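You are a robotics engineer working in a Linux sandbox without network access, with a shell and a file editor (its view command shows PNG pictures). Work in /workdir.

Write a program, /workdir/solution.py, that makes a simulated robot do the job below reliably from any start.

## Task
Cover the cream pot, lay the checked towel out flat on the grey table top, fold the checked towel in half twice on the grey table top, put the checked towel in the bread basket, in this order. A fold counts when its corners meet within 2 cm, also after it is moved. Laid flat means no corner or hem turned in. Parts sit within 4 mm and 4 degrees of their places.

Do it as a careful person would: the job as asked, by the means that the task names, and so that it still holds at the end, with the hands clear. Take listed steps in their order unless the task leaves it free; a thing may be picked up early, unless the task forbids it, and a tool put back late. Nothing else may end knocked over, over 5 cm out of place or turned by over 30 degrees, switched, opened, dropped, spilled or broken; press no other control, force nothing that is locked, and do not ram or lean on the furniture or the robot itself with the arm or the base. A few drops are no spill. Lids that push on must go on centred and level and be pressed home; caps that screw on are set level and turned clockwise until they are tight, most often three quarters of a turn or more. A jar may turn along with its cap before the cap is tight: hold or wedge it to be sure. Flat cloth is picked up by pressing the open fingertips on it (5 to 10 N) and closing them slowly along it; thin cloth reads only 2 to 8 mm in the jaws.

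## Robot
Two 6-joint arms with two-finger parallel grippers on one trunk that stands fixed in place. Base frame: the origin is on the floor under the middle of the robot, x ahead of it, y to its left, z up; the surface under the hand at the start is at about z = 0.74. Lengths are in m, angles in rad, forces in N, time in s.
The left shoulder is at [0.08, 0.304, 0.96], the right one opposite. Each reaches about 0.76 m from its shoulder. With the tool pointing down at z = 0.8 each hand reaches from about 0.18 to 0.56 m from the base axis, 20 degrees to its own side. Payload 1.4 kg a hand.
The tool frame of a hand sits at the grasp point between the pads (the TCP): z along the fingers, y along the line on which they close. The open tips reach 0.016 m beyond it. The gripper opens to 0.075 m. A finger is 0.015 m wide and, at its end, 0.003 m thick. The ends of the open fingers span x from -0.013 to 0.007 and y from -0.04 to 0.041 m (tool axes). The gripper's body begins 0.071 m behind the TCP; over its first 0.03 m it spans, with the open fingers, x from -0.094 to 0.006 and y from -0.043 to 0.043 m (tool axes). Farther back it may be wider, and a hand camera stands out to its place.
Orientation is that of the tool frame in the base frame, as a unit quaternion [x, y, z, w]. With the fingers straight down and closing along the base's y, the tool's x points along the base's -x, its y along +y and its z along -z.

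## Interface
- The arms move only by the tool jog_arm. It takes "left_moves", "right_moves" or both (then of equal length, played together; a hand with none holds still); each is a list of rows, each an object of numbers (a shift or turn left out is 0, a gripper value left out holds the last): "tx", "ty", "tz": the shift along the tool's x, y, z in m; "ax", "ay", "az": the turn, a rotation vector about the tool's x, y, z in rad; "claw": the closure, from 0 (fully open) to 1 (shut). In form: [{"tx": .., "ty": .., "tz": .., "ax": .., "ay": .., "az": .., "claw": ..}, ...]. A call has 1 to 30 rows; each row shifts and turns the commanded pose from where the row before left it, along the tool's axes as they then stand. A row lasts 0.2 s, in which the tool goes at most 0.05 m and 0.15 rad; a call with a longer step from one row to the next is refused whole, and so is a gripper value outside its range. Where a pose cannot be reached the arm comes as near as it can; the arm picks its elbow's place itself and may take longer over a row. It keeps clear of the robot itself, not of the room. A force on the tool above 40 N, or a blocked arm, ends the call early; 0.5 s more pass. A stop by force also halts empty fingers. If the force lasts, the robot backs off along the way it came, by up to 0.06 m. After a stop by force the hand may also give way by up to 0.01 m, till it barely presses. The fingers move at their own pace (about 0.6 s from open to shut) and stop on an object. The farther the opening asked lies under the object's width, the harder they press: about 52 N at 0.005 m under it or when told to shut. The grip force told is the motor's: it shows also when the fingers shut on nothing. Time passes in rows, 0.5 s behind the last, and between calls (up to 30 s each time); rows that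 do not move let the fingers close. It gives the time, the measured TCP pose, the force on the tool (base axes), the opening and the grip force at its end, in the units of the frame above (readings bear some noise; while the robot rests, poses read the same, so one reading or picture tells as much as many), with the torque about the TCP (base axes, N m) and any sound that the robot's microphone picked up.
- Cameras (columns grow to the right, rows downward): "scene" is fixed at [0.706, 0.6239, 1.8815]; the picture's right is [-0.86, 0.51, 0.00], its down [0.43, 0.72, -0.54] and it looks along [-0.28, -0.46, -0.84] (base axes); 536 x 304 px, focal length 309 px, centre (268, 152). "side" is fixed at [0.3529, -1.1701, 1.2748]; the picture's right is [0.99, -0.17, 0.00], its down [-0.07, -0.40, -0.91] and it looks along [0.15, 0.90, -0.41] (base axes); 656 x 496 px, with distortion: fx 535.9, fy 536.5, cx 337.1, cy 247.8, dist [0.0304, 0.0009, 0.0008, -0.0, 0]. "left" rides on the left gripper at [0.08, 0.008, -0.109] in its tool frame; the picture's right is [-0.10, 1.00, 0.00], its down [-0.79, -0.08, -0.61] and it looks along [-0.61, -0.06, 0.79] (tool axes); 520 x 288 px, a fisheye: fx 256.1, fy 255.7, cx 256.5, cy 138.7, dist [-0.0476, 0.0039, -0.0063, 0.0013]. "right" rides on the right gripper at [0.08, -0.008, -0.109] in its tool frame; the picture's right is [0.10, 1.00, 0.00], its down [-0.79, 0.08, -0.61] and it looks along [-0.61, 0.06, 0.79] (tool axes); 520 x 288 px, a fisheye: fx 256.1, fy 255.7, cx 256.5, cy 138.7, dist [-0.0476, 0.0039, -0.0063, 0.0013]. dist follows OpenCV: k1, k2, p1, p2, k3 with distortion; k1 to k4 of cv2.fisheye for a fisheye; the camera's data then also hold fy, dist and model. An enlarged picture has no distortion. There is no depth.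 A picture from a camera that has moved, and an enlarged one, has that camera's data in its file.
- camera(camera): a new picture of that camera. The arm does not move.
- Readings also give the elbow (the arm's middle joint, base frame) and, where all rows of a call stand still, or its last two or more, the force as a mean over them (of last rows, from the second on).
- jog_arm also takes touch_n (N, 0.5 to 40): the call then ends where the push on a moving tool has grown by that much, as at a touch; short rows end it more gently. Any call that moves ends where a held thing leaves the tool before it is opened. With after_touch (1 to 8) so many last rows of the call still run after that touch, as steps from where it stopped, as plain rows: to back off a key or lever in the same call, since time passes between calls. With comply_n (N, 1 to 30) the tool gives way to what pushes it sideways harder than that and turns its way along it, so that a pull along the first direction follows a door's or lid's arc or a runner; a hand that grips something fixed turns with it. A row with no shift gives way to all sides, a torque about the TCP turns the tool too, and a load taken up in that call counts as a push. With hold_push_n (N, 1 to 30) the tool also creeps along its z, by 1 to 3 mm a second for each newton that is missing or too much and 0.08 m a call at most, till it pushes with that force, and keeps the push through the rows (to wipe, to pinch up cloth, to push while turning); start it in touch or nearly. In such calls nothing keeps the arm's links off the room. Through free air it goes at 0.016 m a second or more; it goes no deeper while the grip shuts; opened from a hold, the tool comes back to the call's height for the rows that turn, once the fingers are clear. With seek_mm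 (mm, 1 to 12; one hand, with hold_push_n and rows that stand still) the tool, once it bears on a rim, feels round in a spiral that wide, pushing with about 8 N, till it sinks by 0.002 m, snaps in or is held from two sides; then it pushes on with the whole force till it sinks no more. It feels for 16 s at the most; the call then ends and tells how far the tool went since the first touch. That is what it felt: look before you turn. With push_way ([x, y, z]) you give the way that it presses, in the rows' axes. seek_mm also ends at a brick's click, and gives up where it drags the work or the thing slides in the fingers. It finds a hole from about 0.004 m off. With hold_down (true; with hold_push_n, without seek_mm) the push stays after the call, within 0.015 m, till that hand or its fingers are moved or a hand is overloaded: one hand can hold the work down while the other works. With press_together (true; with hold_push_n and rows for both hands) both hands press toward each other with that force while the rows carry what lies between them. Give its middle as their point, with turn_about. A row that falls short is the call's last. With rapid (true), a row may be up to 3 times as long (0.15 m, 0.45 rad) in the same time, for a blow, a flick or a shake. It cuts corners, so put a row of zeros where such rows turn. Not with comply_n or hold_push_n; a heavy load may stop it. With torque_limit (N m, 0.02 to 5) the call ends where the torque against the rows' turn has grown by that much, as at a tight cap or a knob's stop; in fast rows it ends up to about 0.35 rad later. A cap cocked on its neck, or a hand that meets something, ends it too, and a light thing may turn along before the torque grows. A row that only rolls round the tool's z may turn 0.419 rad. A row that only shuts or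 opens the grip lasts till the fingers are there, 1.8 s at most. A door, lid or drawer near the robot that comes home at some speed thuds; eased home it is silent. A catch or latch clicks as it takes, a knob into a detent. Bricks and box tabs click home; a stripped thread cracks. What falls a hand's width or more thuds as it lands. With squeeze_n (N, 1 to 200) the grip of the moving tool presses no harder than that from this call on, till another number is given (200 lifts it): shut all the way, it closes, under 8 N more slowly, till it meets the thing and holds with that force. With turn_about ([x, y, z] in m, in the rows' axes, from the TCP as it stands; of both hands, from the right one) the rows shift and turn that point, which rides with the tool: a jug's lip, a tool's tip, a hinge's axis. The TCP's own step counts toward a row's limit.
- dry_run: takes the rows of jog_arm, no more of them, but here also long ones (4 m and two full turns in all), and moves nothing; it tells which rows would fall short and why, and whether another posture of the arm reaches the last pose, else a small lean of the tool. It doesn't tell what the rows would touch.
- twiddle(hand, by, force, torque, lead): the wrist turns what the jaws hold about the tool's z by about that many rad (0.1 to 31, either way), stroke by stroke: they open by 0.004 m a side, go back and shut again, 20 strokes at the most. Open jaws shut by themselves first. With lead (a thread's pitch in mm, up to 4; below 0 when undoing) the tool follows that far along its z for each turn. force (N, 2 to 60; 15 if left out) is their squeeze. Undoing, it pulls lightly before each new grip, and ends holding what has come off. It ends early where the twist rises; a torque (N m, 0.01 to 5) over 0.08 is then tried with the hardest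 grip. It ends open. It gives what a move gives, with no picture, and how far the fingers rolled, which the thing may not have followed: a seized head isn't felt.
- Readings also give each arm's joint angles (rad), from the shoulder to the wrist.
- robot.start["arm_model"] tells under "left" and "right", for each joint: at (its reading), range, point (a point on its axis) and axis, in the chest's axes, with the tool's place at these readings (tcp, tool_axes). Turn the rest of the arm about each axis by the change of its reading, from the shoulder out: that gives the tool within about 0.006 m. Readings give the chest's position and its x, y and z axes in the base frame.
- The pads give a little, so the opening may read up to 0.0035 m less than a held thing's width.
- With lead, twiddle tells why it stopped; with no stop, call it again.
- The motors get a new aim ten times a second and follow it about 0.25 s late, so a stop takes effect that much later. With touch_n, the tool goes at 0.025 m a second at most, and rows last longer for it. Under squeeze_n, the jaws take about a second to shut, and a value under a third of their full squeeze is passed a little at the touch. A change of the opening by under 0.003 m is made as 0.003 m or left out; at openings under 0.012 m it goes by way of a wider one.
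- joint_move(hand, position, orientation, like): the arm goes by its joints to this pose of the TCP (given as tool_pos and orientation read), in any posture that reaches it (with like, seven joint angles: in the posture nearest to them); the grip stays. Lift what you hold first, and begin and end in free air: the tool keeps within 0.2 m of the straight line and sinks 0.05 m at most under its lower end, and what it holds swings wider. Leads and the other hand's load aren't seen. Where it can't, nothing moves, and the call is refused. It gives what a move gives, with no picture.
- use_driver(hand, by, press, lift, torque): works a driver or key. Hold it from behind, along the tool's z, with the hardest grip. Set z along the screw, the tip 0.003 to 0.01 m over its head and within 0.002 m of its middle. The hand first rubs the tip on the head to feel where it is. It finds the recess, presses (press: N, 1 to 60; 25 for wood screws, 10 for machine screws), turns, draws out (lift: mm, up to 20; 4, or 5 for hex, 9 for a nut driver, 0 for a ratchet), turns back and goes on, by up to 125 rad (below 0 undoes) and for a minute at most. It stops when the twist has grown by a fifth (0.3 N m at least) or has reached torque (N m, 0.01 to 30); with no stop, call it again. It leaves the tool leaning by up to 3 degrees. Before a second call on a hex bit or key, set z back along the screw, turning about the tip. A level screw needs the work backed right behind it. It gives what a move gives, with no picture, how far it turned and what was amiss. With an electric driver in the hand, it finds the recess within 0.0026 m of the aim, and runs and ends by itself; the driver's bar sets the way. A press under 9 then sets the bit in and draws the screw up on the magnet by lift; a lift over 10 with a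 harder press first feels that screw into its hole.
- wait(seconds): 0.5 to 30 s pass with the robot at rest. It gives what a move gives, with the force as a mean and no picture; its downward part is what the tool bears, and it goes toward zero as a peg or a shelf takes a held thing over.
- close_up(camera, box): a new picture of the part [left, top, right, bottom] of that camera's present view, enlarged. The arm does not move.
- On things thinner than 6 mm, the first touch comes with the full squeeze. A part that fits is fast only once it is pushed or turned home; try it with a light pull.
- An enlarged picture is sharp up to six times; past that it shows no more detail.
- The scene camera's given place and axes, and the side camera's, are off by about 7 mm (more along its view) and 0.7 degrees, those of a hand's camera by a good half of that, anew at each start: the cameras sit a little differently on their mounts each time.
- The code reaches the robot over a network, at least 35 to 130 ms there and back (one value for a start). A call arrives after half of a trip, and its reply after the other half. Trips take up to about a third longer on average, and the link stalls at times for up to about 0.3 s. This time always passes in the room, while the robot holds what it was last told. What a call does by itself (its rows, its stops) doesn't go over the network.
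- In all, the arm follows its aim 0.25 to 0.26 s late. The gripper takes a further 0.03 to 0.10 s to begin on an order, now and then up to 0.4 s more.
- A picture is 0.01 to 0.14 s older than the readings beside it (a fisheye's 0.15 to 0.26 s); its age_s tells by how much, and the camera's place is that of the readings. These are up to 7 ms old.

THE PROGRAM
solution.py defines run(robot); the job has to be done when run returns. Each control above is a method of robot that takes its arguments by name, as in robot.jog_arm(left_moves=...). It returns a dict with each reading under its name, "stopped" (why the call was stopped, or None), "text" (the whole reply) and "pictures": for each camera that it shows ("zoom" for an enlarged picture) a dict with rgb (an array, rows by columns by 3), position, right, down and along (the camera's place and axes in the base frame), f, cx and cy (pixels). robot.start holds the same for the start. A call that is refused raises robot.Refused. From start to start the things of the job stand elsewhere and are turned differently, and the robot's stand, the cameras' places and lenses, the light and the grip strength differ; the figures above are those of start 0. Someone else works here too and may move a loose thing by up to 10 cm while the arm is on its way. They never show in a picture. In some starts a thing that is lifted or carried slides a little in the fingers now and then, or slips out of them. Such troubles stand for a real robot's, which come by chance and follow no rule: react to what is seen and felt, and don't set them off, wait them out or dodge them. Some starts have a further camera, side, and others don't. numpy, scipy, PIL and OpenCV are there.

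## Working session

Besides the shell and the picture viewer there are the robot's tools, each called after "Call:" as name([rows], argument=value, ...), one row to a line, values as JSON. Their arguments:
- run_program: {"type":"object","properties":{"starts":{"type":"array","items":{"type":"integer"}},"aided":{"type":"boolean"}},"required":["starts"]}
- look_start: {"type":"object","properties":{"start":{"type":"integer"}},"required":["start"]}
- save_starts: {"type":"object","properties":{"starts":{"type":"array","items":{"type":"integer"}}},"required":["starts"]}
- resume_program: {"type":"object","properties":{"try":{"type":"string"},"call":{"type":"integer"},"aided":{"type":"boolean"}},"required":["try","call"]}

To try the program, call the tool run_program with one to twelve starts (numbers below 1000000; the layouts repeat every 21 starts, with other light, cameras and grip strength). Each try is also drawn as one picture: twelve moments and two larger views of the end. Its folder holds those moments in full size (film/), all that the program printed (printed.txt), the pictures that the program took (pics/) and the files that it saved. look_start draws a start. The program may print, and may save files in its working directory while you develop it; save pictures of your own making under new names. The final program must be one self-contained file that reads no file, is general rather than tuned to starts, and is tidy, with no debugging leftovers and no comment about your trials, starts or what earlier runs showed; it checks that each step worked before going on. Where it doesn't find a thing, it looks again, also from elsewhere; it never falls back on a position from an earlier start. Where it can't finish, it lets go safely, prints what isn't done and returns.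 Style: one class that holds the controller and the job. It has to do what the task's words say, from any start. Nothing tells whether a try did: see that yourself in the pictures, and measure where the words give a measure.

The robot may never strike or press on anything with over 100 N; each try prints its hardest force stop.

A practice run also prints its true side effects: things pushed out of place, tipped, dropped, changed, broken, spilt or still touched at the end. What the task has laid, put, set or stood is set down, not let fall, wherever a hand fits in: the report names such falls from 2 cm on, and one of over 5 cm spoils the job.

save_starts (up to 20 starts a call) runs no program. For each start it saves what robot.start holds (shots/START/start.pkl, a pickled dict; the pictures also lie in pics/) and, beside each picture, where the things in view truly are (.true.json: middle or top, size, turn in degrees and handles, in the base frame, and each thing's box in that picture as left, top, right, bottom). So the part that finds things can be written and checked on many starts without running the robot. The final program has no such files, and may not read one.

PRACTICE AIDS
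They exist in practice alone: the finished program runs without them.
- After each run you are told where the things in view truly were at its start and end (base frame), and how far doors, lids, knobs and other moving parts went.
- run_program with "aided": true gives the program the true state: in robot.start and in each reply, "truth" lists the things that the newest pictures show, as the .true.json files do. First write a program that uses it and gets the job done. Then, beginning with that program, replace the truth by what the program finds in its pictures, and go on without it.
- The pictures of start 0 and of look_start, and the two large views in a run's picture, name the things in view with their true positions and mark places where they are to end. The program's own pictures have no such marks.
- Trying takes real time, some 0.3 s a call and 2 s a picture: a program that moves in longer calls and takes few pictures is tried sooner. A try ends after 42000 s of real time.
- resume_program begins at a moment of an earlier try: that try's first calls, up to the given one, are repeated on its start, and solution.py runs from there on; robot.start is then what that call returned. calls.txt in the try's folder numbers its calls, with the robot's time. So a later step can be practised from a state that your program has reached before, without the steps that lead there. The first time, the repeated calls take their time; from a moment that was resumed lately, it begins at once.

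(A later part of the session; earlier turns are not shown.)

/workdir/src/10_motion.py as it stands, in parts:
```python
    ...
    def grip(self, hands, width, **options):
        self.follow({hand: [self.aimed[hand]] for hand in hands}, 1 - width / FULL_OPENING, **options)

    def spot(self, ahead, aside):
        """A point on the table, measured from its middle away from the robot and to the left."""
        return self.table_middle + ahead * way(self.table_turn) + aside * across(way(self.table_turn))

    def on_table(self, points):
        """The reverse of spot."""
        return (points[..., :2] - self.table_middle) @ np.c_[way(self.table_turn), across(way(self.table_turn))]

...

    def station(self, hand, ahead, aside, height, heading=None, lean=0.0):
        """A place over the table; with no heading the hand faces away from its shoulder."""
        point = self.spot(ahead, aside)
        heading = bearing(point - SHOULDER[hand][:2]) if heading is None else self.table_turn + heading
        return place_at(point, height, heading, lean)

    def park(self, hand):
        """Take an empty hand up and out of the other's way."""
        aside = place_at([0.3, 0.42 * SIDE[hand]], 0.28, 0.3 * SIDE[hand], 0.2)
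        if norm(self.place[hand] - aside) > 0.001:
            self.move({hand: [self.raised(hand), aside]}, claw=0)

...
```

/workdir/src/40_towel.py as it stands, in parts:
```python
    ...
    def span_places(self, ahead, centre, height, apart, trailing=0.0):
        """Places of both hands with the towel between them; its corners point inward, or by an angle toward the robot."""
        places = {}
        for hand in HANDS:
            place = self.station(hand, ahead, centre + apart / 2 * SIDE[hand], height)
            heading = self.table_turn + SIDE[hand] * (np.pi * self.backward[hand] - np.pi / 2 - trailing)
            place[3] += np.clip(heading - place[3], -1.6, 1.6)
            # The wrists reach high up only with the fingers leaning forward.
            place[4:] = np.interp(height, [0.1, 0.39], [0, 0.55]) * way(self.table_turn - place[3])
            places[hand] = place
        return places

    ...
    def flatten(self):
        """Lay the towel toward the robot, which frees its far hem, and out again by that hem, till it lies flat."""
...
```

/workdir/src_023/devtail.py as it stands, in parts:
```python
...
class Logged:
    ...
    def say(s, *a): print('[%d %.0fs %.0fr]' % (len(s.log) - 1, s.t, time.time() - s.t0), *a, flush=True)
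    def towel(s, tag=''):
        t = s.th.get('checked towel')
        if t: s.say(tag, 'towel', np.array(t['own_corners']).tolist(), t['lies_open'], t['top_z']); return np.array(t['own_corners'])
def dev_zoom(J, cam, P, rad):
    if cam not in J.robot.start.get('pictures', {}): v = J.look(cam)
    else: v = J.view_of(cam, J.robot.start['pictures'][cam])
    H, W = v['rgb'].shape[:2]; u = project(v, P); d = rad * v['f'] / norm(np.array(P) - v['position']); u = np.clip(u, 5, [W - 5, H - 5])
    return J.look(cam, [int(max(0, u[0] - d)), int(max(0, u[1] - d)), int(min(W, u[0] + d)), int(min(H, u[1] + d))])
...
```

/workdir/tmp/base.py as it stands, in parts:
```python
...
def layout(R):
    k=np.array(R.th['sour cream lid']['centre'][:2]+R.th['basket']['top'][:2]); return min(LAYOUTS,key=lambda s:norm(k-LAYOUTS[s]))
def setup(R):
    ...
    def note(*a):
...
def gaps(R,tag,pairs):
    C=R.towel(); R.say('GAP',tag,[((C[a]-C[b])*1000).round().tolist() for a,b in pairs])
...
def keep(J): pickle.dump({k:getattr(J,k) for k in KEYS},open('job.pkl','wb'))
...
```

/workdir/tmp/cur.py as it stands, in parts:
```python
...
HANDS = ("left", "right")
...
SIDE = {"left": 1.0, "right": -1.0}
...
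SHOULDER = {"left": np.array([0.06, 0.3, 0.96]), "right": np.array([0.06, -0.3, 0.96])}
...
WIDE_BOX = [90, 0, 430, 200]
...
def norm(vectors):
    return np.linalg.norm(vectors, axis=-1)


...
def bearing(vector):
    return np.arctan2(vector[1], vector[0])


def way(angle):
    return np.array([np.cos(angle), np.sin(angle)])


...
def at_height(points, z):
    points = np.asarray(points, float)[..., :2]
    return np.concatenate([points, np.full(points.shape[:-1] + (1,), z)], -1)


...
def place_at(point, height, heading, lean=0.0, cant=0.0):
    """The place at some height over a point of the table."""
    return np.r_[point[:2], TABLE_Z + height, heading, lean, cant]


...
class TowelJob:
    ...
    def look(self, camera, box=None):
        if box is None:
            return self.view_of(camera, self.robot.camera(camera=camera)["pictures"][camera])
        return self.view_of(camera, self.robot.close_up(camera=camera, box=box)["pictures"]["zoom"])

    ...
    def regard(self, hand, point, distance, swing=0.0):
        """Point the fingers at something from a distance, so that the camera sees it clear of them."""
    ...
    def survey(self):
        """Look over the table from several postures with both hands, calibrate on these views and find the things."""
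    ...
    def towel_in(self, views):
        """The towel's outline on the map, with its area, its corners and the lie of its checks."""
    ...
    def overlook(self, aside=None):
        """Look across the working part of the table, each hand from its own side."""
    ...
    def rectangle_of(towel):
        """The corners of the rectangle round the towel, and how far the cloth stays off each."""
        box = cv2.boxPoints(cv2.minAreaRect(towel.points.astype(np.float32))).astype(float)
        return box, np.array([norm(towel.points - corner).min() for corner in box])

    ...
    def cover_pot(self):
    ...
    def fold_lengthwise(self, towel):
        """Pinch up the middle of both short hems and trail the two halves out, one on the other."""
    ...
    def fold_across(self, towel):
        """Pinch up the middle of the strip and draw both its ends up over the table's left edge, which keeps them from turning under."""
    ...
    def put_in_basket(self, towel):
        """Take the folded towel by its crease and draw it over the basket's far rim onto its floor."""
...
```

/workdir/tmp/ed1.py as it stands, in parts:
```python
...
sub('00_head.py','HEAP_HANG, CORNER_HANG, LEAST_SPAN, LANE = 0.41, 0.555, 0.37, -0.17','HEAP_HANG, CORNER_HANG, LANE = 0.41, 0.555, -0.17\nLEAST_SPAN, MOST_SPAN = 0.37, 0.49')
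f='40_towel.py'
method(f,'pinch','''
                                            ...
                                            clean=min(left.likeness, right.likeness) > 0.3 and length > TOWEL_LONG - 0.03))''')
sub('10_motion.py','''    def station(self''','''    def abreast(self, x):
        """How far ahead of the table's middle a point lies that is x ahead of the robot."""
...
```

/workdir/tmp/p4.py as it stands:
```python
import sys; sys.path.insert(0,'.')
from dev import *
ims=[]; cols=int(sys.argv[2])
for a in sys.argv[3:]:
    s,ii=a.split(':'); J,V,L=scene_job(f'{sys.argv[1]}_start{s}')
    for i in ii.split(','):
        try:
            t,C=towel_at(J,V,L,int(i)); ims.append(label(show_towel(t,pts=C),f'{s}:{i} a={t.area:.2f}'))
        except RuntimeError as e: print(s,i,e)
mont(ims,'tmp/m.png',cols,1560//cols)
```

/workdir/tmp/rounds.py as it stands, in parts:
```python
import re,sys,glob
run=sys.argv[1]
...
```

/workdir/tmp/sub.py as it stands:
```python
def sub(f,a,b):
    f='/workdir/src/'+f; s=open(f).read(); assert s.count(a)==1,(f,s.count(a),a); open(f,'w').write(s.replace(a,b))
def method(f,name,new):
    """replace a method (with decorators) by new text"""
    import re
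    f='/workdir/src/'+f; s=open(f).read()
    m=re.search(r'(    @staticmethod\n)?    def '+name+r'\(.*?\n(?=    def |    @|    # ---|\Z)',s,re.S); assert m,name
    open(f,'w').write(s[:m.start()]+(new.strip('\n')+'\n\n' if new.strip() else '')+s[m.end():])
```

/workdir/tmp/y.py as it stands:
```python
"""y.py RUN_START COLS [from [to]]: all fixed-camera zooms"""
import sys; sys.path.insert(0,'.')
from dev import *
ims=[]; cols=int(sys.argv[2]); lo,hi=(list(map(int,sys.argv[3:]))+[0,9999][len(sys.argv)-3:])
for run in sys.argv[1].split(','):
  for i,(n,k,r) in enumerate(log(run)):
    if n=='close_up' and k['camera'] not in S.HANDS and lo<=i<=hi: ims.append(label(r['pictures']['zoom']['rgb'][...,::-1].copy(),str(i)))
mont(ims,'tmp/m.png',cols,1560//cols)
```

```bash
cd /workdir && cat > tmp/ed3.py <<'E'
import sys; sys.path.insert(0,'tmp')
from sub import *
method('10_motion.py','station','''
    def station(self, hand, ahead, aside, height, heading=None, lean=0.0):
        """A place over the table. The hand faces away from its shoulder or, as far as the wrist rolls, a given way."""
        point = self.spot(ahead, aside)
        outward = bearing(point - SHOULDER[hand][:2])
        roll = 0 if heading is None else np.clip(self.table_turn + heading - outward, -1.65, 1.65)
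        return place_at(point, height, outward + roll, lean)
''')
sub('40_towel.py','''            place = self.station(hand, ahead, centre + apart / 2 * SIDE[hand], height)
            heading = self.table_turn + SIDE[hand] * (np.pi * self.backward[hand] - np.pi / 2 - trailing)
            place[3] += np.clip(heading - place[3], -1.6, 1.6)
''','''            place = self.station(hand, ahead, centre + apart / 2 * SIDE[hand], height, SIDE[hand] * (np.pi * self.backward[hand] - np.pi / 2 - trailing))
''')
E
python3 tmp/ed3.py; cat > tmp/e7.py <<'E'
class Late(Exception): pass
def dims(J,R,towel,tag):
    box,g=J.rectangle_of(towel); R.say('DIMS',tag,round(towel.area,3),np.sort(norm(box[1:3]-box[:2])),g,J.on_table(box.mean(0)))
def experiment(R):
    s=layout(R); k=ORDER.index(s) if s in ORDER else s
    J=setup(R); J.yaw=(.6,-.15)[k%2]; R.say('layout',s,k,J.yaw); J.survey()
    try: J.cover_pot(); R.say('COVERED')
    except RuntimeError as e: R.say('NOT COVERED',e); J.lid=J.pot.copy(); J.grip(HANDS,0.07); [J.park(h) for h in HANDS]
    keep(J); note=J.note
    def timed(*a):
        note(*a)
        if a[0]=='LAY': J.yaw=0.45-J.yaw if a[2]=='away' and getattr(J,'n',0) else J.yaw; J.n=getattr(J,'n',0)+(a[2]=='away'); R.say('yaw',J.yaw)
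        if a[0]=='ROUND' and R.t>LIMIT: raise Late()
    J.note=timed
    try: towel=J.flatten(); R.say('FLAT')
    except Late: return
    centre=J.fold_lengthwise(towel); towel=J.overlook(centre); J.note('shot'); gaps(R,1,((0,3),(1,2))); dims(J,R,towel,1)
    aside=J.fold_across(towel); towel=J.overlook(aside); J.note('shot'); gaps(R,2,((0,3),(1,2),(0,1),(2,3))); dims(J,R,towel,2)
    J.put_in_basket(towel); dev_zoom(J,'scene',at_height(J.basket,0.75),0.22); gaps(R,3,((0,3),(1,2),(0,1),(2,3)))
    J.regard('right',at_height(J.basket,0.75),0.22); dims(J,R,J.towel_in([J.look('right',WIDE_BOX)]),3); J.look('right'); J.park('right')
ORDER=[0,1,2,4,5,6,8,9,12,13,15,18]; LIMIT=480
E
sed -i 's/^        if x.startswith(.LAY.).*/        if x.startswith("LAY"): o.append(x[4:]+f" ({c})")\n        if x.startswith("yaw") and "away" in o[-1]: o.append(x[:9])\n        if x.startswith("stretched"): o.append("s"+x.split()[1])/; s/.FLAT.,.GAP./"FLAT","GAP","DIMS","Runt","end"/' tmp/rounds.py; sed -i "s/^import re,sys,glob/import re,sys,glob/; s/o.append('\\\\n    '+('H' if '\[(' in x else '-'))/o.append('\\\\n    '+t+'s '+x[6:].split(' [')[1][:60])/" tmp/rounds.py; cat tmp/rounds.py; OMP_NUM_THREADS=1 python3 tmp/k6.py 0 15 4 2>&1 | cut -c1-420; ./build.sh tmp/base.py tmp/e7.py
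```

```text
import re,sys,glob
run=sys.argv[1]
for f in sorted(glob.glob(f'runs/{run}_start*/out.txt'),key=lambda f:int(re.search(r'start(\d+)',f)[1])):
    s=re.search(r'start(\d+)',f)[1]
    if sys.argv[2:] and s not in sys.argv[2:]: continue
    o=[]; op=None
    for l in open(f):
        l=re.sub(r'np\.float\d+\(([^)]*)\)',r'\1',l).replace('np.','').strip(); m=re.match(r'\[(\d+) (\d+)s \d+r\]\s+(.*)',l)
        if not m: continue
        c,t,x=m.groups()
        if x.startswith('layout'): o.append(x)
        if x.startswith('towel'): op=x.split()[-2]
        if x.startswith('flat?'): o.append(f'={op}@{c}')
        if x.startswith('ROUND'): o.append('\n    '+t+'s '+x[6:].split(' [')[1][:60])
        if x.startswith("LAY"): o.append(x[4:]+f" ({c})")
        if x.startswith("yaw") and "away" in o[-1]: o.append(x[:9])
        if x.startswith("stretched"): o.append("s"+x.split()[1])
        if x.startswith(('TROUBLE','RECOVER','NOT',"FLAT","GAP","DIMS","Runt","end")): o.append(f'[{c}] '+x[:90])
    print(s,*o)
0
    [ 0.485 -0.025]
    [[True, True, False, False], np.float64(1.1), np.float64(1.1)]
    jumps []
15
    [ 0.485 -0.125]
    [[True, True, False, False], np.float64(1.1), np.float64(1.1)]
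    jumps ["('lay', 'left', np.float64(0.48), [0.28, 0.35, 1.07])"]
4
    [ 0.535 -0.375]
    [[True, True, True, True], np.float64(1.1), np.float64(1.1)]
    jumps []
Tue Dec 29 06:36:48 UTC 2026
```

Call:
run_program(starts=[63,64,65,67,68,69,71,72,75,76,78,81], aided=true)

```text
start 63: the program ran to its end; ended at 701 s after 403 calls; force stops 0; side effects: none; picture: runs/024_start63/film.png
truly, at the start (base frame, m): sour cream lid middle [0.564, 0.436, 0.765], turned 175.0 degrees; checked towel middle [0.34, 0.402, 0.764], its own corners [[0.261, 0.333, 0.741], [0.258, 0.469, 0.741], [0.307, 0.421, 0.779], [0.361, 0.315, 0.741]], 23% lying open; grey table top top [0.485, -0.025, 0.74], turned -90.0 degrees; basket top [0.345, -0.363, 0.745], turned -99.0 degrees; serving board middle [0.535, 0.33, 0.744], turned -90.0 degrees; sour cream pot middle [0.535, 0.28, 0.775], turned -90.0 degrees
truly, at the end (base frame, m): sour cream lid middle [0.537, 0.28, 0.814], turned 160.0 degrees; checked towel middle [0.28, 0.195, 0.751], its own corners [[0.226, -0.035, 0.741], [0.292, 0.325, 0.741], [0.343, 0.372, 0.743], [0.323, 0.042, 0.748]], 30% lying open; grey table top top [0.485, -0.025, 0.74], turned -90.0 degrees; basket top [0.345, -0.363, 0.745], turned -99.0 degrees; sour cream pot middle [0.535, 0.28, 0.775], turned -90.0 degrees; serving board middle [0.535, 0.33, 0.744], turned -90.0 degrees

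start 64: the program ran to its end; ended at 484 s after 281 calls; force stops 0; side effects: none; picture: runs/024_start64/film.png
truly, at the start (base frame, m): sour cream lid middle [0.595, 0.196, 0.767], turned -108.0 degrees; checked towel middle [0.429, 0.197, 0.764], its own corners [[0.343, 0.136, 0.75], [0.361, 0.273, 0.742], [0.41, 0.223, 0.783], [0.452, 0.095, 0.771]], 20% lying open; grey table top top [0.585, -0.225, 0.74], turned -90.0 degrees; basket top [0.451, -0.518, 0.745], turned -104.0 degrees; sour cream pot middle [0.634, 0.08, 0.775], turned -90.0 degrees
truly, at the end (base frame, m): sour cream lid middle [0.637, 0.079, 0.814], turned -118.0 degrees; checked towel middle [0.263, -0.134, 0.742], its own corners [[0.267, -0.193, 0.741], [0.196, 0.008, 0.628], [0.421, 0.022, 0.741], [0.287, -0.358, 0.745]], 36% lying open; grey table top top [0.585, -0.225, 0.74], turned -90.0 degrees; basket top [0.451, -0.518, 0.745], turned -104.0 degrees; sour cream pot middle [0.635, 0.08, 0.775], turned -90.0 degrees; serving board middle [0.635, 0.13, 0.744], turned -90.0 degrees

start 65: the program ran to its end; ended at 259 s after 165 calls; force stops 0; side effects: br towel on the floor; picture: runs/024_start65/film.png
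truly, at the start (base frame, m): sour cream lid middle [0.734, 0.29, 0.764], turned -97.0 degrees; checked towel middle [0.494, 0.298, 0.765], its own corners [[0.417, 0.232, 0.741], [0.419, 0.377, 0.742], [0.475, 0.317, 0.791], [0.504, 0.199, 0.75]], 19% lying open; grey table top top [0.635, -0.175, 0.74], turned -90.0 degrees; basket top [0.483, -0.496, 0.745], turned -96.0 degrees; sour cream pot middle [0.685, 0.13, 0.775], turned -90.0 degrees; serving board middle [0.685, 0.18, 0.744], turned -90.0 degrees
truly, at the end (base frame, m): sour cream lid middle [0.687, 0.131, 0.814], turned -109.0 degrees; checked towel middle [0.26, 0.226, 0.019], its own corners [[0.276, 0.331, 0.001], [0.193, 0.392, 0.001], [0.126, 0.123, 0.051], [0.254, 0.074, 0.008]], 27% lying open; grey table top top [0.635, -0.175, 0.74], turned -90.0 degrees; basket top [0.483, -0.496, 0.745], turned -96.0 degrees; sour cream pot middle [0.685, 0.13, 0.775], turned -90.0 degrees; serving board middle [0.685, 0.18, 0.744], turned -90.0 degrees
RuntimeError("the towel is not in view")
RuntimeError: the towel is not in view

start 67: the program ran to its end; ended at 535 s after 328 calls; force stops 0; side effects: none; picture: runs/024_start67/film.png
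truly, at the start (base frame, m): sour cream lid middle [0.647, 0.035, 0.764], turned -70.0 degrees; checked towel middle [0.376, 0.101, 0.765], its own corners [[0.293, 0.037, 0.741], [0.307, 0.173, 0.741], [0.348, 0.123, 0.782], [0.389, -0.002, 0.744]], 19% lying open; grey table top top [0.535, -0.375, 0.74], turned -90.0 degrees; basket top [0.401, -0.687, 0.745], turned -73.0 degrees; sour cream pot middle [0.585, -0.07, 0.775], turned -90.0 degrees; serving board middle [0.585, -0.02, 0.744], turned -90.0 degrees
truly, at the end (base frame, m): sour cream lid middle [0.586, -0.07, 0.814], turned -79.0 degrees; checked towel middle [0.348, -0.188, 0.752], its own corners [[0.303, -0.138, 0.756], [0.437, -0.017, 0.752], [0.308, 0.016, 0.746], [0.393, -0.411, 0.749]], 33% lying open; grey table top top [0.535, -0.375, 0.74], turned -90.0 degrees; basket top [0.401, -0.687, 0.745], turned -73.0 degrees; sour cream pot middle [0.585, -0.07, 0.775], turned -90.0 degrees

start 68: the program ran to its end; ended at 588 s after 312 calls; force stops 0; side effects: none; picture: runs/024_start68/film.png
truly, at the start (base frame, m): sour cream lid middle [0.607, 0.198, 0.767], turned 103.0 degrees; checked towel middle [0.442, 0.264, 0.763], its own corners [[0.34, 0.231, 0.748], [0.397, 0.352, 0.741], [0.428, 0.301, 0.78], [0.428, 0.161, 0.767]], 23% lying open; grey table top top [0.585, -0.225, 0.74], turned -90.0 degrees; basket top [0.441, -0.519, 0.745], turned -89.0 degrees; sour cream pot middle [0.635, 0.08, 0.775], turned -90.0 degrees
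truly, at the end (base frame, m): sour cream lid middle [0.637, 0.079, 0.814], turned 92.0 degrees; checked towel middle [0.281, 0.054, 0.749], its own corners [[0.277, -0.151, 0.741], [0.281, 0.285, 0.741], [0.459, 0.202, 0.744], [0.258, -0.001, 0.748]], 37% lying open; grey table top top [0.585, -0.225, 0.74], turned -90.0 degrees; basket top [0.441, -0.519, 0.745], turned -89.0 degrees; sour cream pot middle [0.635, 0.08, 0.775], turned -90.0 degrees; serving board middle [0.635, 0.13, 0.744], turned -90.0 degrees

start 69: the program ran to its end; ended at 437 s after 271 calls; force stops 0; side effects: none; picture: runs/024_start69/film.png
truly, at the start (base frame, m): sour cream lid middle [0.656, 0.304, 0.767], turned -143.0 degrees; checked towel middle [0.411, 0.262, 0.763], its own corners [[0.313, 0.238, 0.741], [0.366, 0.377, 0.742], [0.41, 0.296, 0.783], [0.383, 0.166, 0.757]], 21% lying open; grey table top top [0.585, -0.125, 0.74], turned -90.0 degrees; basket top [0.441, -0.395, 0.745], turned -68.0 degrees; sour cream pot middle [0.635, 0.18, 0.775], turned -90.0 degrees; serving board middle [0.635, 0.23, 0.744], turned -90.0 degrees; bread basket middle [0.441, -0.395, 0.762], turned -68.0 degrees
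truly, at the end (base frame, m): sour cream lid middle [0.637, 0.18, 0.814], turned -155.0 degrees; checked towel middle [0.447, -0.389, 0.75], its own corners [[0.581, -0.413, 0.747], [0.583, -0.412, 0.748], [0.582, -0.444, 0.751], [0.572, -0.403, 0.746]], 27% lying open; grey table top top [0.585, -0.125, 0.74], turned -90.0 degrees; basket top [0.441, -0.395, 0.745], turned -68.0 degrees; bread basket middle [0.441, -0.395, 0.762], turned -68.0 degrees

start 71: the program ran to its end; ended at 487 s after 288 calls; force stops 0; side effects: none; picture: runs/024_start71/film.png
truly, at the start (base frame, m): sour cream lid middle [0.641, 0.042, 0.765], turned 24.0 degrees; checked towel middle [0.365, 0.053, 0.764], its own corners [[0.256, 0.026, 0.741], [0.322, 0.152, 0.741], [0.36, 0.067, 0.792], [0.345, -0.033, 0.759]], 21% lying open; grey table top top [0.535, -0.375, 0.74], turned -90.0 degrees; basket top [0.395, -0.688, 0.745], turned -96.0 degrees; sour cream pot middle [0.585, -0.07, 0.775], turned -90.0 degrees; serving board middle [0.585, -0.02, 0.744], turned -90.0 degrees
truly, at the end (base frame, m): sour cream lid middle [0.586, -0.069, 0.814], turned 14.0 degrees; checked towel middle [0.291, -0.052, 0.743], its own corners [[0.257, -0.285, 0.746], [0.245, 0.18, 0.743], [0.447, 0.179, 0.741], [0.394, -0.281, 0.741]], 75% lying open; grey table top top [0.535, -0.375, 0.74], turned -90.0 degrees; basket top [0.395, -0.688, 0.745], turned -96.0 degrees; sour cream pot middle [0.584, -0.07, 0.775], turned -90.0 degrees
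truly, parts that move: pink bun box left inner wall turns from 90 (shut) to 0 (open) degrees: 0 at the start, 0 to 0 on the way, 0 at the end; pink bun box left front ear turns from 90 (shut) to 0 (open) degrees: -0 at the start, -0 to -0 on the way, -0 at the end; pink bun box left wall top turns from 90 (shut) to 0 (open) degrees: 0 at the start, 0 to 0 on the way, 0 at the end; pink bun box left outer wall turns from 90 (shut) to 0 (open) degrees: 0 at the start, 0 to 0 on the way, 0 at the end; pink bun box front wall turns from 90 (shut) to 0 (open) degrees: 0 at the start, 0 to 0 on the way, 0 at the end

start 72: the program ran to its end; ended at 203 s after 128 calls; force stops 0; side effects: br towel on the floor; picture: runs/024_start72/film.png
truly, at the start (base frame, m): sour cream lid middle [0.694, 0.303, 0.764], turned 160.0 degrees; checked towel middle [0.399, 0.267, 0.763], its own corners [[0.3, 0.24, 0.741], [0.358, 0.357, 0.741], [0.392, 0.288, 0.792], [0.379, 0.156, 0.764]], 21% lying open; grey table top top [0.585, -0.125, 0.74], turned -90.0 degrees; basket top [0.411, -0.423, 0.745], turned -93.0 degrees; sour cream pot middle [0.635, 0.18, 0.775], turned -90.0 degrees; serving board middle [0.635, 0.23, 0.744], turned -90.0 degrees
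truly, at the end (base frame, m): sour cream lid middle [0.636, 0.18, 0.814], turned 147.0 degrees; checked towel middle [0.204, 0.129, 0.033], its own corners [[0.255, -0.079, 0.001], [0.196, 0.269, 0.001], [0.187, 0.075, 0.047], [0.172, 0.101, 0.047]], 27% lying open; grey table top top [0.585, -0.125, 0.74], turned -90.0 degrees; basket top [0.411, -0.423, 0.745], turned -93.0 degrees; sour cream pot middle [0.635, 0.18, 0.775], turned -90.0 degrees; serving board middle [0.635, 0.23, 0.744], turned -90.0 degrees
RuntimeError("the towel is not in view")
RuntimeError: the towel is not in view

start 75: the program ran to its end; ended at 593 s after 343 calls; force stops 1, the hardest at 40 N; side effects: none; picture: runs/024_start75/film.png
truly, at the start (base frame, m): sour cream lid middle [0.605, 0.341, 0.767], turned -136.0 degrees; checked towel middle [0.402, 0.344, 0.763], its own corners [[0.329, 0.272, 0.741], [0.31, 0.407, 0.745], [0.363, 0.37, 0.787], [0.438, 0.247, 0.776]], 21% lying open; grey table top top [0.535, -0.075, 0.74], turned -90.0 degrees; basket top [0.373, -0.436, 0.745], turned -82.0 degrees; sour cream pot middle [0.585, 0.23, 0.775], turned -90.0 degrees; serving board middle [0.585, 0.28, 0.744], turned -90.0 degrees
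truly, at the end (base frame, m): sour cream lid middle [0.587, 0.229, 0.814], turned -148.0 degrees; checked towel middle [0.23, 0.13, 0.75], its own corners [[0.231, -0.093, 0.742], [0.255, 0.224, 0.741], [0.297, 0.391, 0.741], [0.312, 0.046, 0.759]], 30% lying open; grey table top top [0.535, -0.075, 0.74], turned -90.0 degrees; basket top [0.373, -0.436, 0.745], turned -82.0 degrees; sour cream pot middle [0.585, 0.23, 0.775], turned -90.0 degrees; serving board middle [0.585, 0.28, 0.744], turned -90.0 degrees
truly, parts that move: pink bun box left front ear turns from 90 (shut) to 0 (open) degrees: -0 at the start, -0 to -0 on the way, -0 at the end; pink bun box left outer wall turns from 90 (shut) to 0 (open) degrees: 0 at the start, 0 to 0 on the way, 0 at the end; pink bun box left wall top turns from 90 (shut) to 0 (open) degrees: 0 at the start, 0 to 0 on the way, 0 at the end; pink bun box left inner wall turns from 90 (shut) to 0 (open) degrees: 0 at the start, 0 to 0 on the way, 0 at the end; pink bun box left back ear turns from 90 (shut) to 0 (open) degrees: 0 at the start, 0 to 0 on the way, 0 at the end

start 76: the program ran to its end; ended at 558 s after 315 calls; force stops 0; side effects: none; picture: runs/024_start76/film.png
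truly, at the start (base frame, m): sour cream lid middle [0.579, 0.261, 0.767], turned -54.0 degrees; checked towel middle [0.373, 0.228, 0.761], its own corners [[0.3, 0.151, 0.741], [0.269, 0.294, 0.749], [0.339, 0.243, 0.779], [0.424, 0.129, 0.771]], 23% lying open; grey table top top [0.535, -0.175, 0.74], turned -90.0 degrees; basket top [0.391, -0.446, 0.745], turned -96.0 degrees; sour cream pot middle [0.585, 0.13, 0.775], turned -90.0 degrees; serving board middle [0.585, 0.18, 0.744], turned -90.0 degrees
truly, at the end (base frame, m): sour cream lid middle [0.587, 0.129, 0.814], turned -66.0 degrees; checked towel middle [0.272, 0.07, 0.744], its own corners [[0.444, 0.271, 0.745], [0.331, -0.186, 0.743], [0.249, -0.125, 0.742], [0.26, 0.318, 0.756]], 64% lying open; grey table top top [0.535, -0.175, 0.74], turned -90.0 degrees; basket top [0.391, -0.446, 0.745], turned -96.0 degrees; sour cream pot middle [0.585, 0.13, 0.775], turned -90.0 degrees; serving board middle [0.585, 0.18, 0.744], turned -90.0 degrees; bread basket middle [0.391, -0.446, 0.762], turned -96.0 degrees

start 78: the program ran to its end; ended at 482 s after 283 calls; force stops 0; side effects: none; picture: runs/024_start78/film.png
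truly, at the start (base frame, m): sour cream lid middle [0.497, 0.336, 0.765], turned 163.0 degrees; checked towel middle [0.305, 0.372, 0.763], its own corners [[0.214, 0.316, 0.741], [0.216, 0.463, 0.753], [0.29, 0.398, 0.779], [0.321, 0.267, 0.778]], 21% lying open; grey table top top [0.485, -0.125, 0.74], turned -90.0 degrees; basket top [0.304, -0.402, 0.745], turned -90.0 degrees; sour cream pot middle [0.535, 0.18, 0.775], turned -90.0 degrees; serving board middle [0.535, 0.23, 0.744], turned -90.0 degrees
truly, at the end (base frame, m): sour cream lid middle [0.536, 0.179, 0.814], turned 146.0 degrees; checked towel middle [0.285, 0.101, 0.743], its own corners [[0.421, -0.134, 0.744], [0.381, 0.316, 0.741], [0.27, 0.319, 0.75], [0.242, -0.095, 0.742]], 70% lying open; grey table top top [0.485, -0.125, 0.74], turned -90.0 degrees; basket top [0.304, -0.402, 0.745], turned -90.0 degrees; sour cream pot middle [0.535, 0.18, 0.775], turned -90.0 degrees; serving board middle [0.535, 0.23, 0.744], turned -90.0 degrees; bread basket middle [0.304, -0.402, 0.762], turned -90.0 degrees

start 81: the program ran to its end; ended at 506 s after 297 calls; force stops 0; side effects: none; picture: runs/024_start81/film.png
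truly, at the start (base frame, m): sour cream lid middle [0.593, 0.278, 0.765], turned -79.0 degrees; checked towel middle [0.35, 0.368, 0.763], its own corners [[0.262, 0.322, 0.741], [0.286, 0.446, 0.741], [0.324, 0.396, 0.781], [0.37, 0.261, 0.751]], 22% lying open; grey table top top [0.485, -0.125, 0.74], turned -90.0 degrees; basket top [0.345, -0.514, 0.745], turned -99.0 degrees; sour cream pot middle [0.535, 0.18, 0.775], turned -90.0 degrees; serving board middle [0.535, 0.23, 0.744], turned -90.0 degrees
truly, at the end (base frame, m): sour cream lid middle [0.537, 0.18, 0.814], turned -90.0 degrees; checked towel middle [0.3, 0.184, 0.754], its own corners [[0.219, -0.046, 0.741], [0.273, 0.351, 0.741], [0.321, 0.352, 0.745], [0.284, 0.059, 0.741]], 28% lying open; grey table top top [0.485, -0.125, 0.74], turned -90.0 degrees; basket top [0.345, -0.514, 0.745], turned -99.0 degrees; serving board middle [0.534, 0.23, 0.744], turned -90.0 degrees; sour cream pot middle [0.535, 0.18, 0.775], turned -90.0 degrees
```

```bash
cd /workdir; python3 tmp/rounds.py 024
```

```text
63 layout 0 0 0.6 =0.23@72 
    89s ] [185] TROUBLE the towel does not open =0.34@202 
    328s ] s0.447 s0.45 0.45 toward (260) =0.33@273 
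    460s ] [386] TROUBLE the towel does not open =0.3@403 
    700s ] [403] end
64 layout 1 1 -0.15 =0.2@72 
    94s ] s0.423 s0.425 0.425 toward (134) =0.73@147 
    235s (1.03, True_, True_)] s0.452 s0.454 0.454 away (166) yaw -0.15 =0.86@179 
    287s (0.97, True_, True_)] s0.44 s0.45 [200] TROUBLE the towel has slipped from the jaws =0.35@217 
    359s ] s0.511 [269] TROUBLE the towel's corner is not in view =0.36@281 
    483s ] [281] end
65 layout 2 2 0.6 =0.19@71 
    90s ] s0.447 s0.446 0.446 toward (130) =0.66@143 
    228s (1.09, True_, True_)] [154] TROUBLE the towel is not in view [165] end
67 layout 4 3 -0.15 =0.19@72 
    92s ] s0.419 s0.42 0.42 toward (151) =0.65@164 
    261s (0.56, True_, False_), (0.55, False_, False_)] s0.443 s0.444 0.444 toward (184) =0.64@197 
    315s (0.95, True_, True_)] s0.466 s0.466 0.466 away (215) yaw -0.15 =0.92@228 
    365s (1.04, False_, True_), (0.59, True_, False_)] s0.423 s0.425 0.425 toward (248) =0.71@261 
    416s (1.06, True_, True_), (0.45, False_, False_)] s0.431 s0.431 0.431 away (280) yaw 0.6 =0.91@293 
    470s (1.0, True_, True_), (0.84, False_, False_)] s0.46 [311] TROUBLE the towel has slipped from the jaws =0.33@328 
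    535s ] [328] end
68 layout 5 4 0.6 =0.23@73 
    97s ] s0.431 s0.432 0.432 toward (133) =0.35@146 
    241s ] s0.5 s0.5 s0.462 s0.466 0.466 toward (189) =0.37@202 
    359s ] s0.434 s0.433 0.433 toward (244) =0.4@257 
    468s ] s0.455 s0.46 0.46 toward (299) =0.37@312 
    587s (0.32, True_, True_)] [312] end
69 layout 6 5 -0.15 =0.21@74 
    96s ] s0.482 s0.482 0.482 toward (116) =0.29@129 
    195s ] s0.421 s0.419 0.419 toward (155) =0.64@168 
    270s (0.89, True_, True_)] s0.426 s0.426 0.426 away (187) yaw -0.15 =0.97@200 [200] FLAT [223] GAP 1 [[-28.0, -2.0, 0.0], [-20.0, -3.0, -2.0]] [223] DIMS 1 0.543 [0.186 0.483] [0.004 0.008 0.017 0.014] [-0.186  0.181] [248] GAP 2 [[-30.0, 20.0, -4.0], [-36.0, 19.0, -3.0], [1.0, 0.0, -2.0], [5.0, 1.0, 1.0]] [248] DIMS 2 0.274 [0.188 0.252] [0.023 0.01  0.024 0.008] [-0.181  0.286] [267] GAP 3 [[9.0, -10.0, 1.0], [1.0, 32.0, -3.0], [-2.0, -1.0, -1.0], [10.0, -41.0, 5.0]] [269] DIMS 3 0.288 [0.183 0.257] [0.014 0.009 0.012 0.004] [-0.127 -0.281] [271] end
71 layout 8 6 0.6 =0.21@75 
    99s ] s0.43 s0.432 0.432 toward (154) =0.39@167 
    276s ] s0.457 s0.458 0.458 toward (211) =0.47@224 
    380s (0.87, True_, True_), (0.54, True_, False_), (0.48, False_,  s0.43 s0.43 0.43 away (242) yaw 0.6 =0.9@255 
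    430s (0.83, True_, False_)] s0.443 s0.444 0.444 toward (275) =0.75@288 
    486s (0.71, False_, False_)] [288] end
72 layout 9 7 -0.15 =0.21@74 
    92s ] s0.455 s0.457 0.457 toward (116) [128] end
75 layout 12 8 0.6 =0.21@74 
    92s ] s0.41 s0.412 0.412 toward (134) =0.33@147 
    225s ] s0.516 s0.514 s0.472 s0.474 0.474 toward (191) =0.4@204 
    337s (0.47, True_, False_)] s0.517 s0.51 s0.511 s0.438 s0.44 0.44 toward (262) =0.22@275 
    466s ] [330] TROUBLE a move fell short (stopped in row 3 (left hand): the force on the tool passed its  =0.3@343 
    592s ] [343] end
76 layout 13 9 -0.15 [42] TROUBLE lid a move fell short (stopped in row 6 (left hand): the held thing left the tool; =0.23@92 
    117s ] s0.436 s0.437 0.437 toward (117) =0.24@130 
    190s ] s0.454 s0.456 0.456 toward (155) =0.36@168 
    271s (0.43, True_, False_)] s0.419 s0.417 0.417 toward (186) =0.42@199 
    331s (0.58, True_, False_), (0.44, True_, False_)] s0.42 s0.418 0.418 toward (226) =0.78@239 
    401s ] s0.492 s0.502 s0.507 s0.438 s0.438 0.438 toward (302) =0.64@315 
    558s (1.07, True_, True_)] [315] end
78 layout 15 10 0.6 =0.21@71 
    91s ] s0.413 s0.414 [186] TROUBLE the towel does not open =0.42@203 
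    336s ] s0.423 s0.426 0.426 toward (246) =0.73@259 
    445s (0.75, False_, False_), (0.6, True_, False_)] [269] TROUBLE the towel lies out of reach =0.7@283 
    481s (0.7, True_, False_)] [283] end
81 layout 18 11 -0.15 =0.22@72 
    90s ] s0.473 s0.471 0.471 toward (114) =0.4@127 
    195s (0.49, False_, False_)] s0.484 s0.485 0.485 toward (146) =0.35@159 
    248s ] s0.504 s0.504 s0.523 s0.522 s0.512 s0.51 s0.51 s0.509 s0.506 s0.505 [280] TROUBLE the towel does not open =0.28@297 
    505s ] [297] end
```

```bash
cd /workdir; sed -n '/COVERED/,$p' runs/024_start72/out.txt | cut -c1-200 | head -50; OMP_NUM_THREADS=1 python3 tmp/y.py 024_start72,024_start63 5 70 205
```

```text
[67 86s 355r] COVERED
[73 92s 377r] laid
[74 92s 379r]  towel [[0.3, 0.24, 0.741], [0.358, 0.357, 0.741], [0.392, 0.288, 0.792], [0.379, 0.156, 0.764]] 0.21 0.807
[74 92s 379r] flat? 0.226 [0.202 0.248] [0.056 0.008 0.066 0.038] [-0.276 -0.074 -0.076 -0.278]
[74 92s 379r] ROUND 0.23 [] [np.float64(0.17), np.float64(-0.85), np.float64(-0.1), np.float64(-0.57), np.float64(0.08), np.float64(-0.77), np.float64(-0.9)]
[83 112s 619r] pinched {'left': 0.0076}
[87 122s 738r] shot tail
[88 122s 742r]  towel [[0.363, 0.198, 0.741], [0.362, 0.37, 0.797], [0.399, 0.301, 0.885], [0.467, 0.105, 0.741]] 0.24 0.885
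[90 125s 763r] setting left
[90 125s 763r] left [0.41  0.302 0.767]
[95 133s 795r] corner right [0.468 0.102] -0.46
[100 147s 896r] pinched {'right': 0.0023}
[105 160s 987r] shot tail
[106 160s 990r]  towel [[0.378, -0.225, 0.744], [0.278, -0.035, 0.741], [0.419, -0.095, 0.774], [0.394, -0.292, 0.894]] 0.22 0.97
[108 163s 1010r] corner left [0.29  0.018] 0.49
[113 174s 1122r] pinched {'left': 0.004}
[115 182s 1194r] !! stopped: stopped in row 10 (right hand): the force on the tool changed by as much as was asked; the commanded pose now lies on the row's line, as far along as 
[115 182s 1194r] stretched 0.455 3.0
[116 185s 1213r] !! stopped: stopped in row 5 (left hand): the force on the tool changed by as much as was asked; the commanded pose now lies on the row's line, as far along as th
[116 185s 1213r] stretched 0.457 4.3
[116 185s 1213r] LAY 0.457 toward
[116 185s 1213r] yaw -0.15
[117 187s 1231r] hanging
[118 187s 1232r]  towel [[0.546, 0.019, 0.784], [0.568, 0.337, 1.026], [0.601, 0.254, 0.915], [0.582, -0.071, 1.012]] 0.15 1.081
[120 193s 1278r] setting left right
[120 193s 1278r] left [0.274 0.365 0.768]
[120 193s 1278r] right [ 0.27  -0.088  0.768]
Traceback (most recent call last):
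  File "solution.py", line 1322, in run
    try: experiment(R)
         ~~~~~~~~~~^^^
  File "solution.py", line 1372, in experiment
    try: towel=J.flatten(); R.say('FLAT')
               ~~~~~~~~~^^
  File "solution.py", line 1170, in flatten
    towel = self.overlook()
  File "solution.py", line 739, in overlook
    return self.towel_in(views)
           ~~~~~~~~~~~~~^^^^^^^
  File "solution.py", line 705, in towel_in
    raise RuntimeError("the towel is not in view")
RuntimeError: the towel is not in view
[128 203s 1351r] end
```

View /workdir/tmp/m.png

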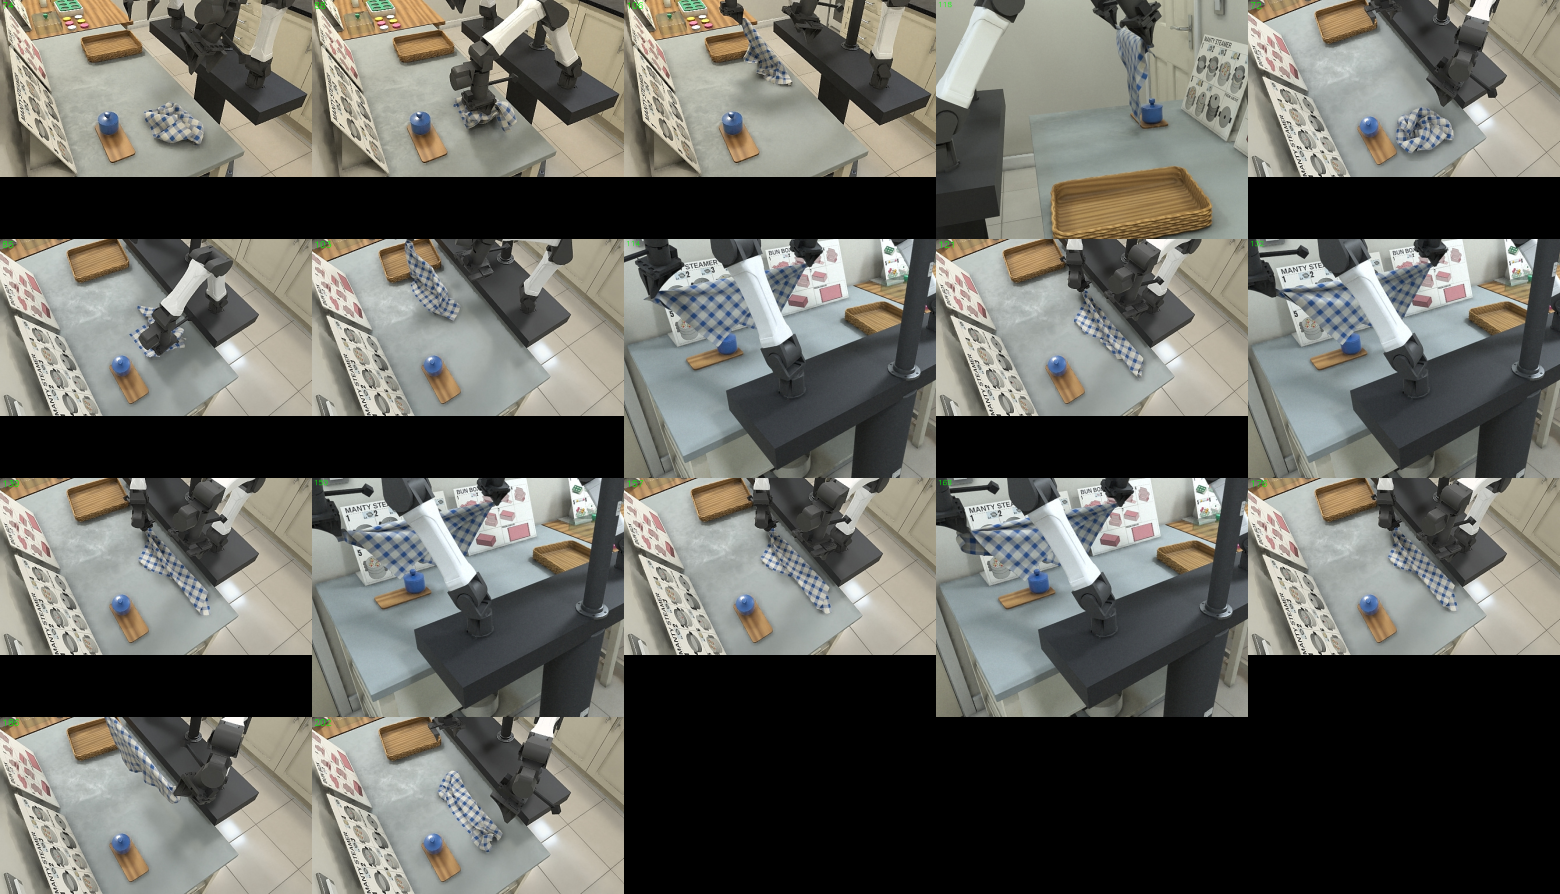

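```bash
cd /workdir && OMP_NUM_THREADS=1 python3 tmp/p4.py 024 4 64:147,179 65:143 67:164,197,228,261,293 69:168,200 71:224,255,288 76:239,315 78:259
```

```text
(no output)
```

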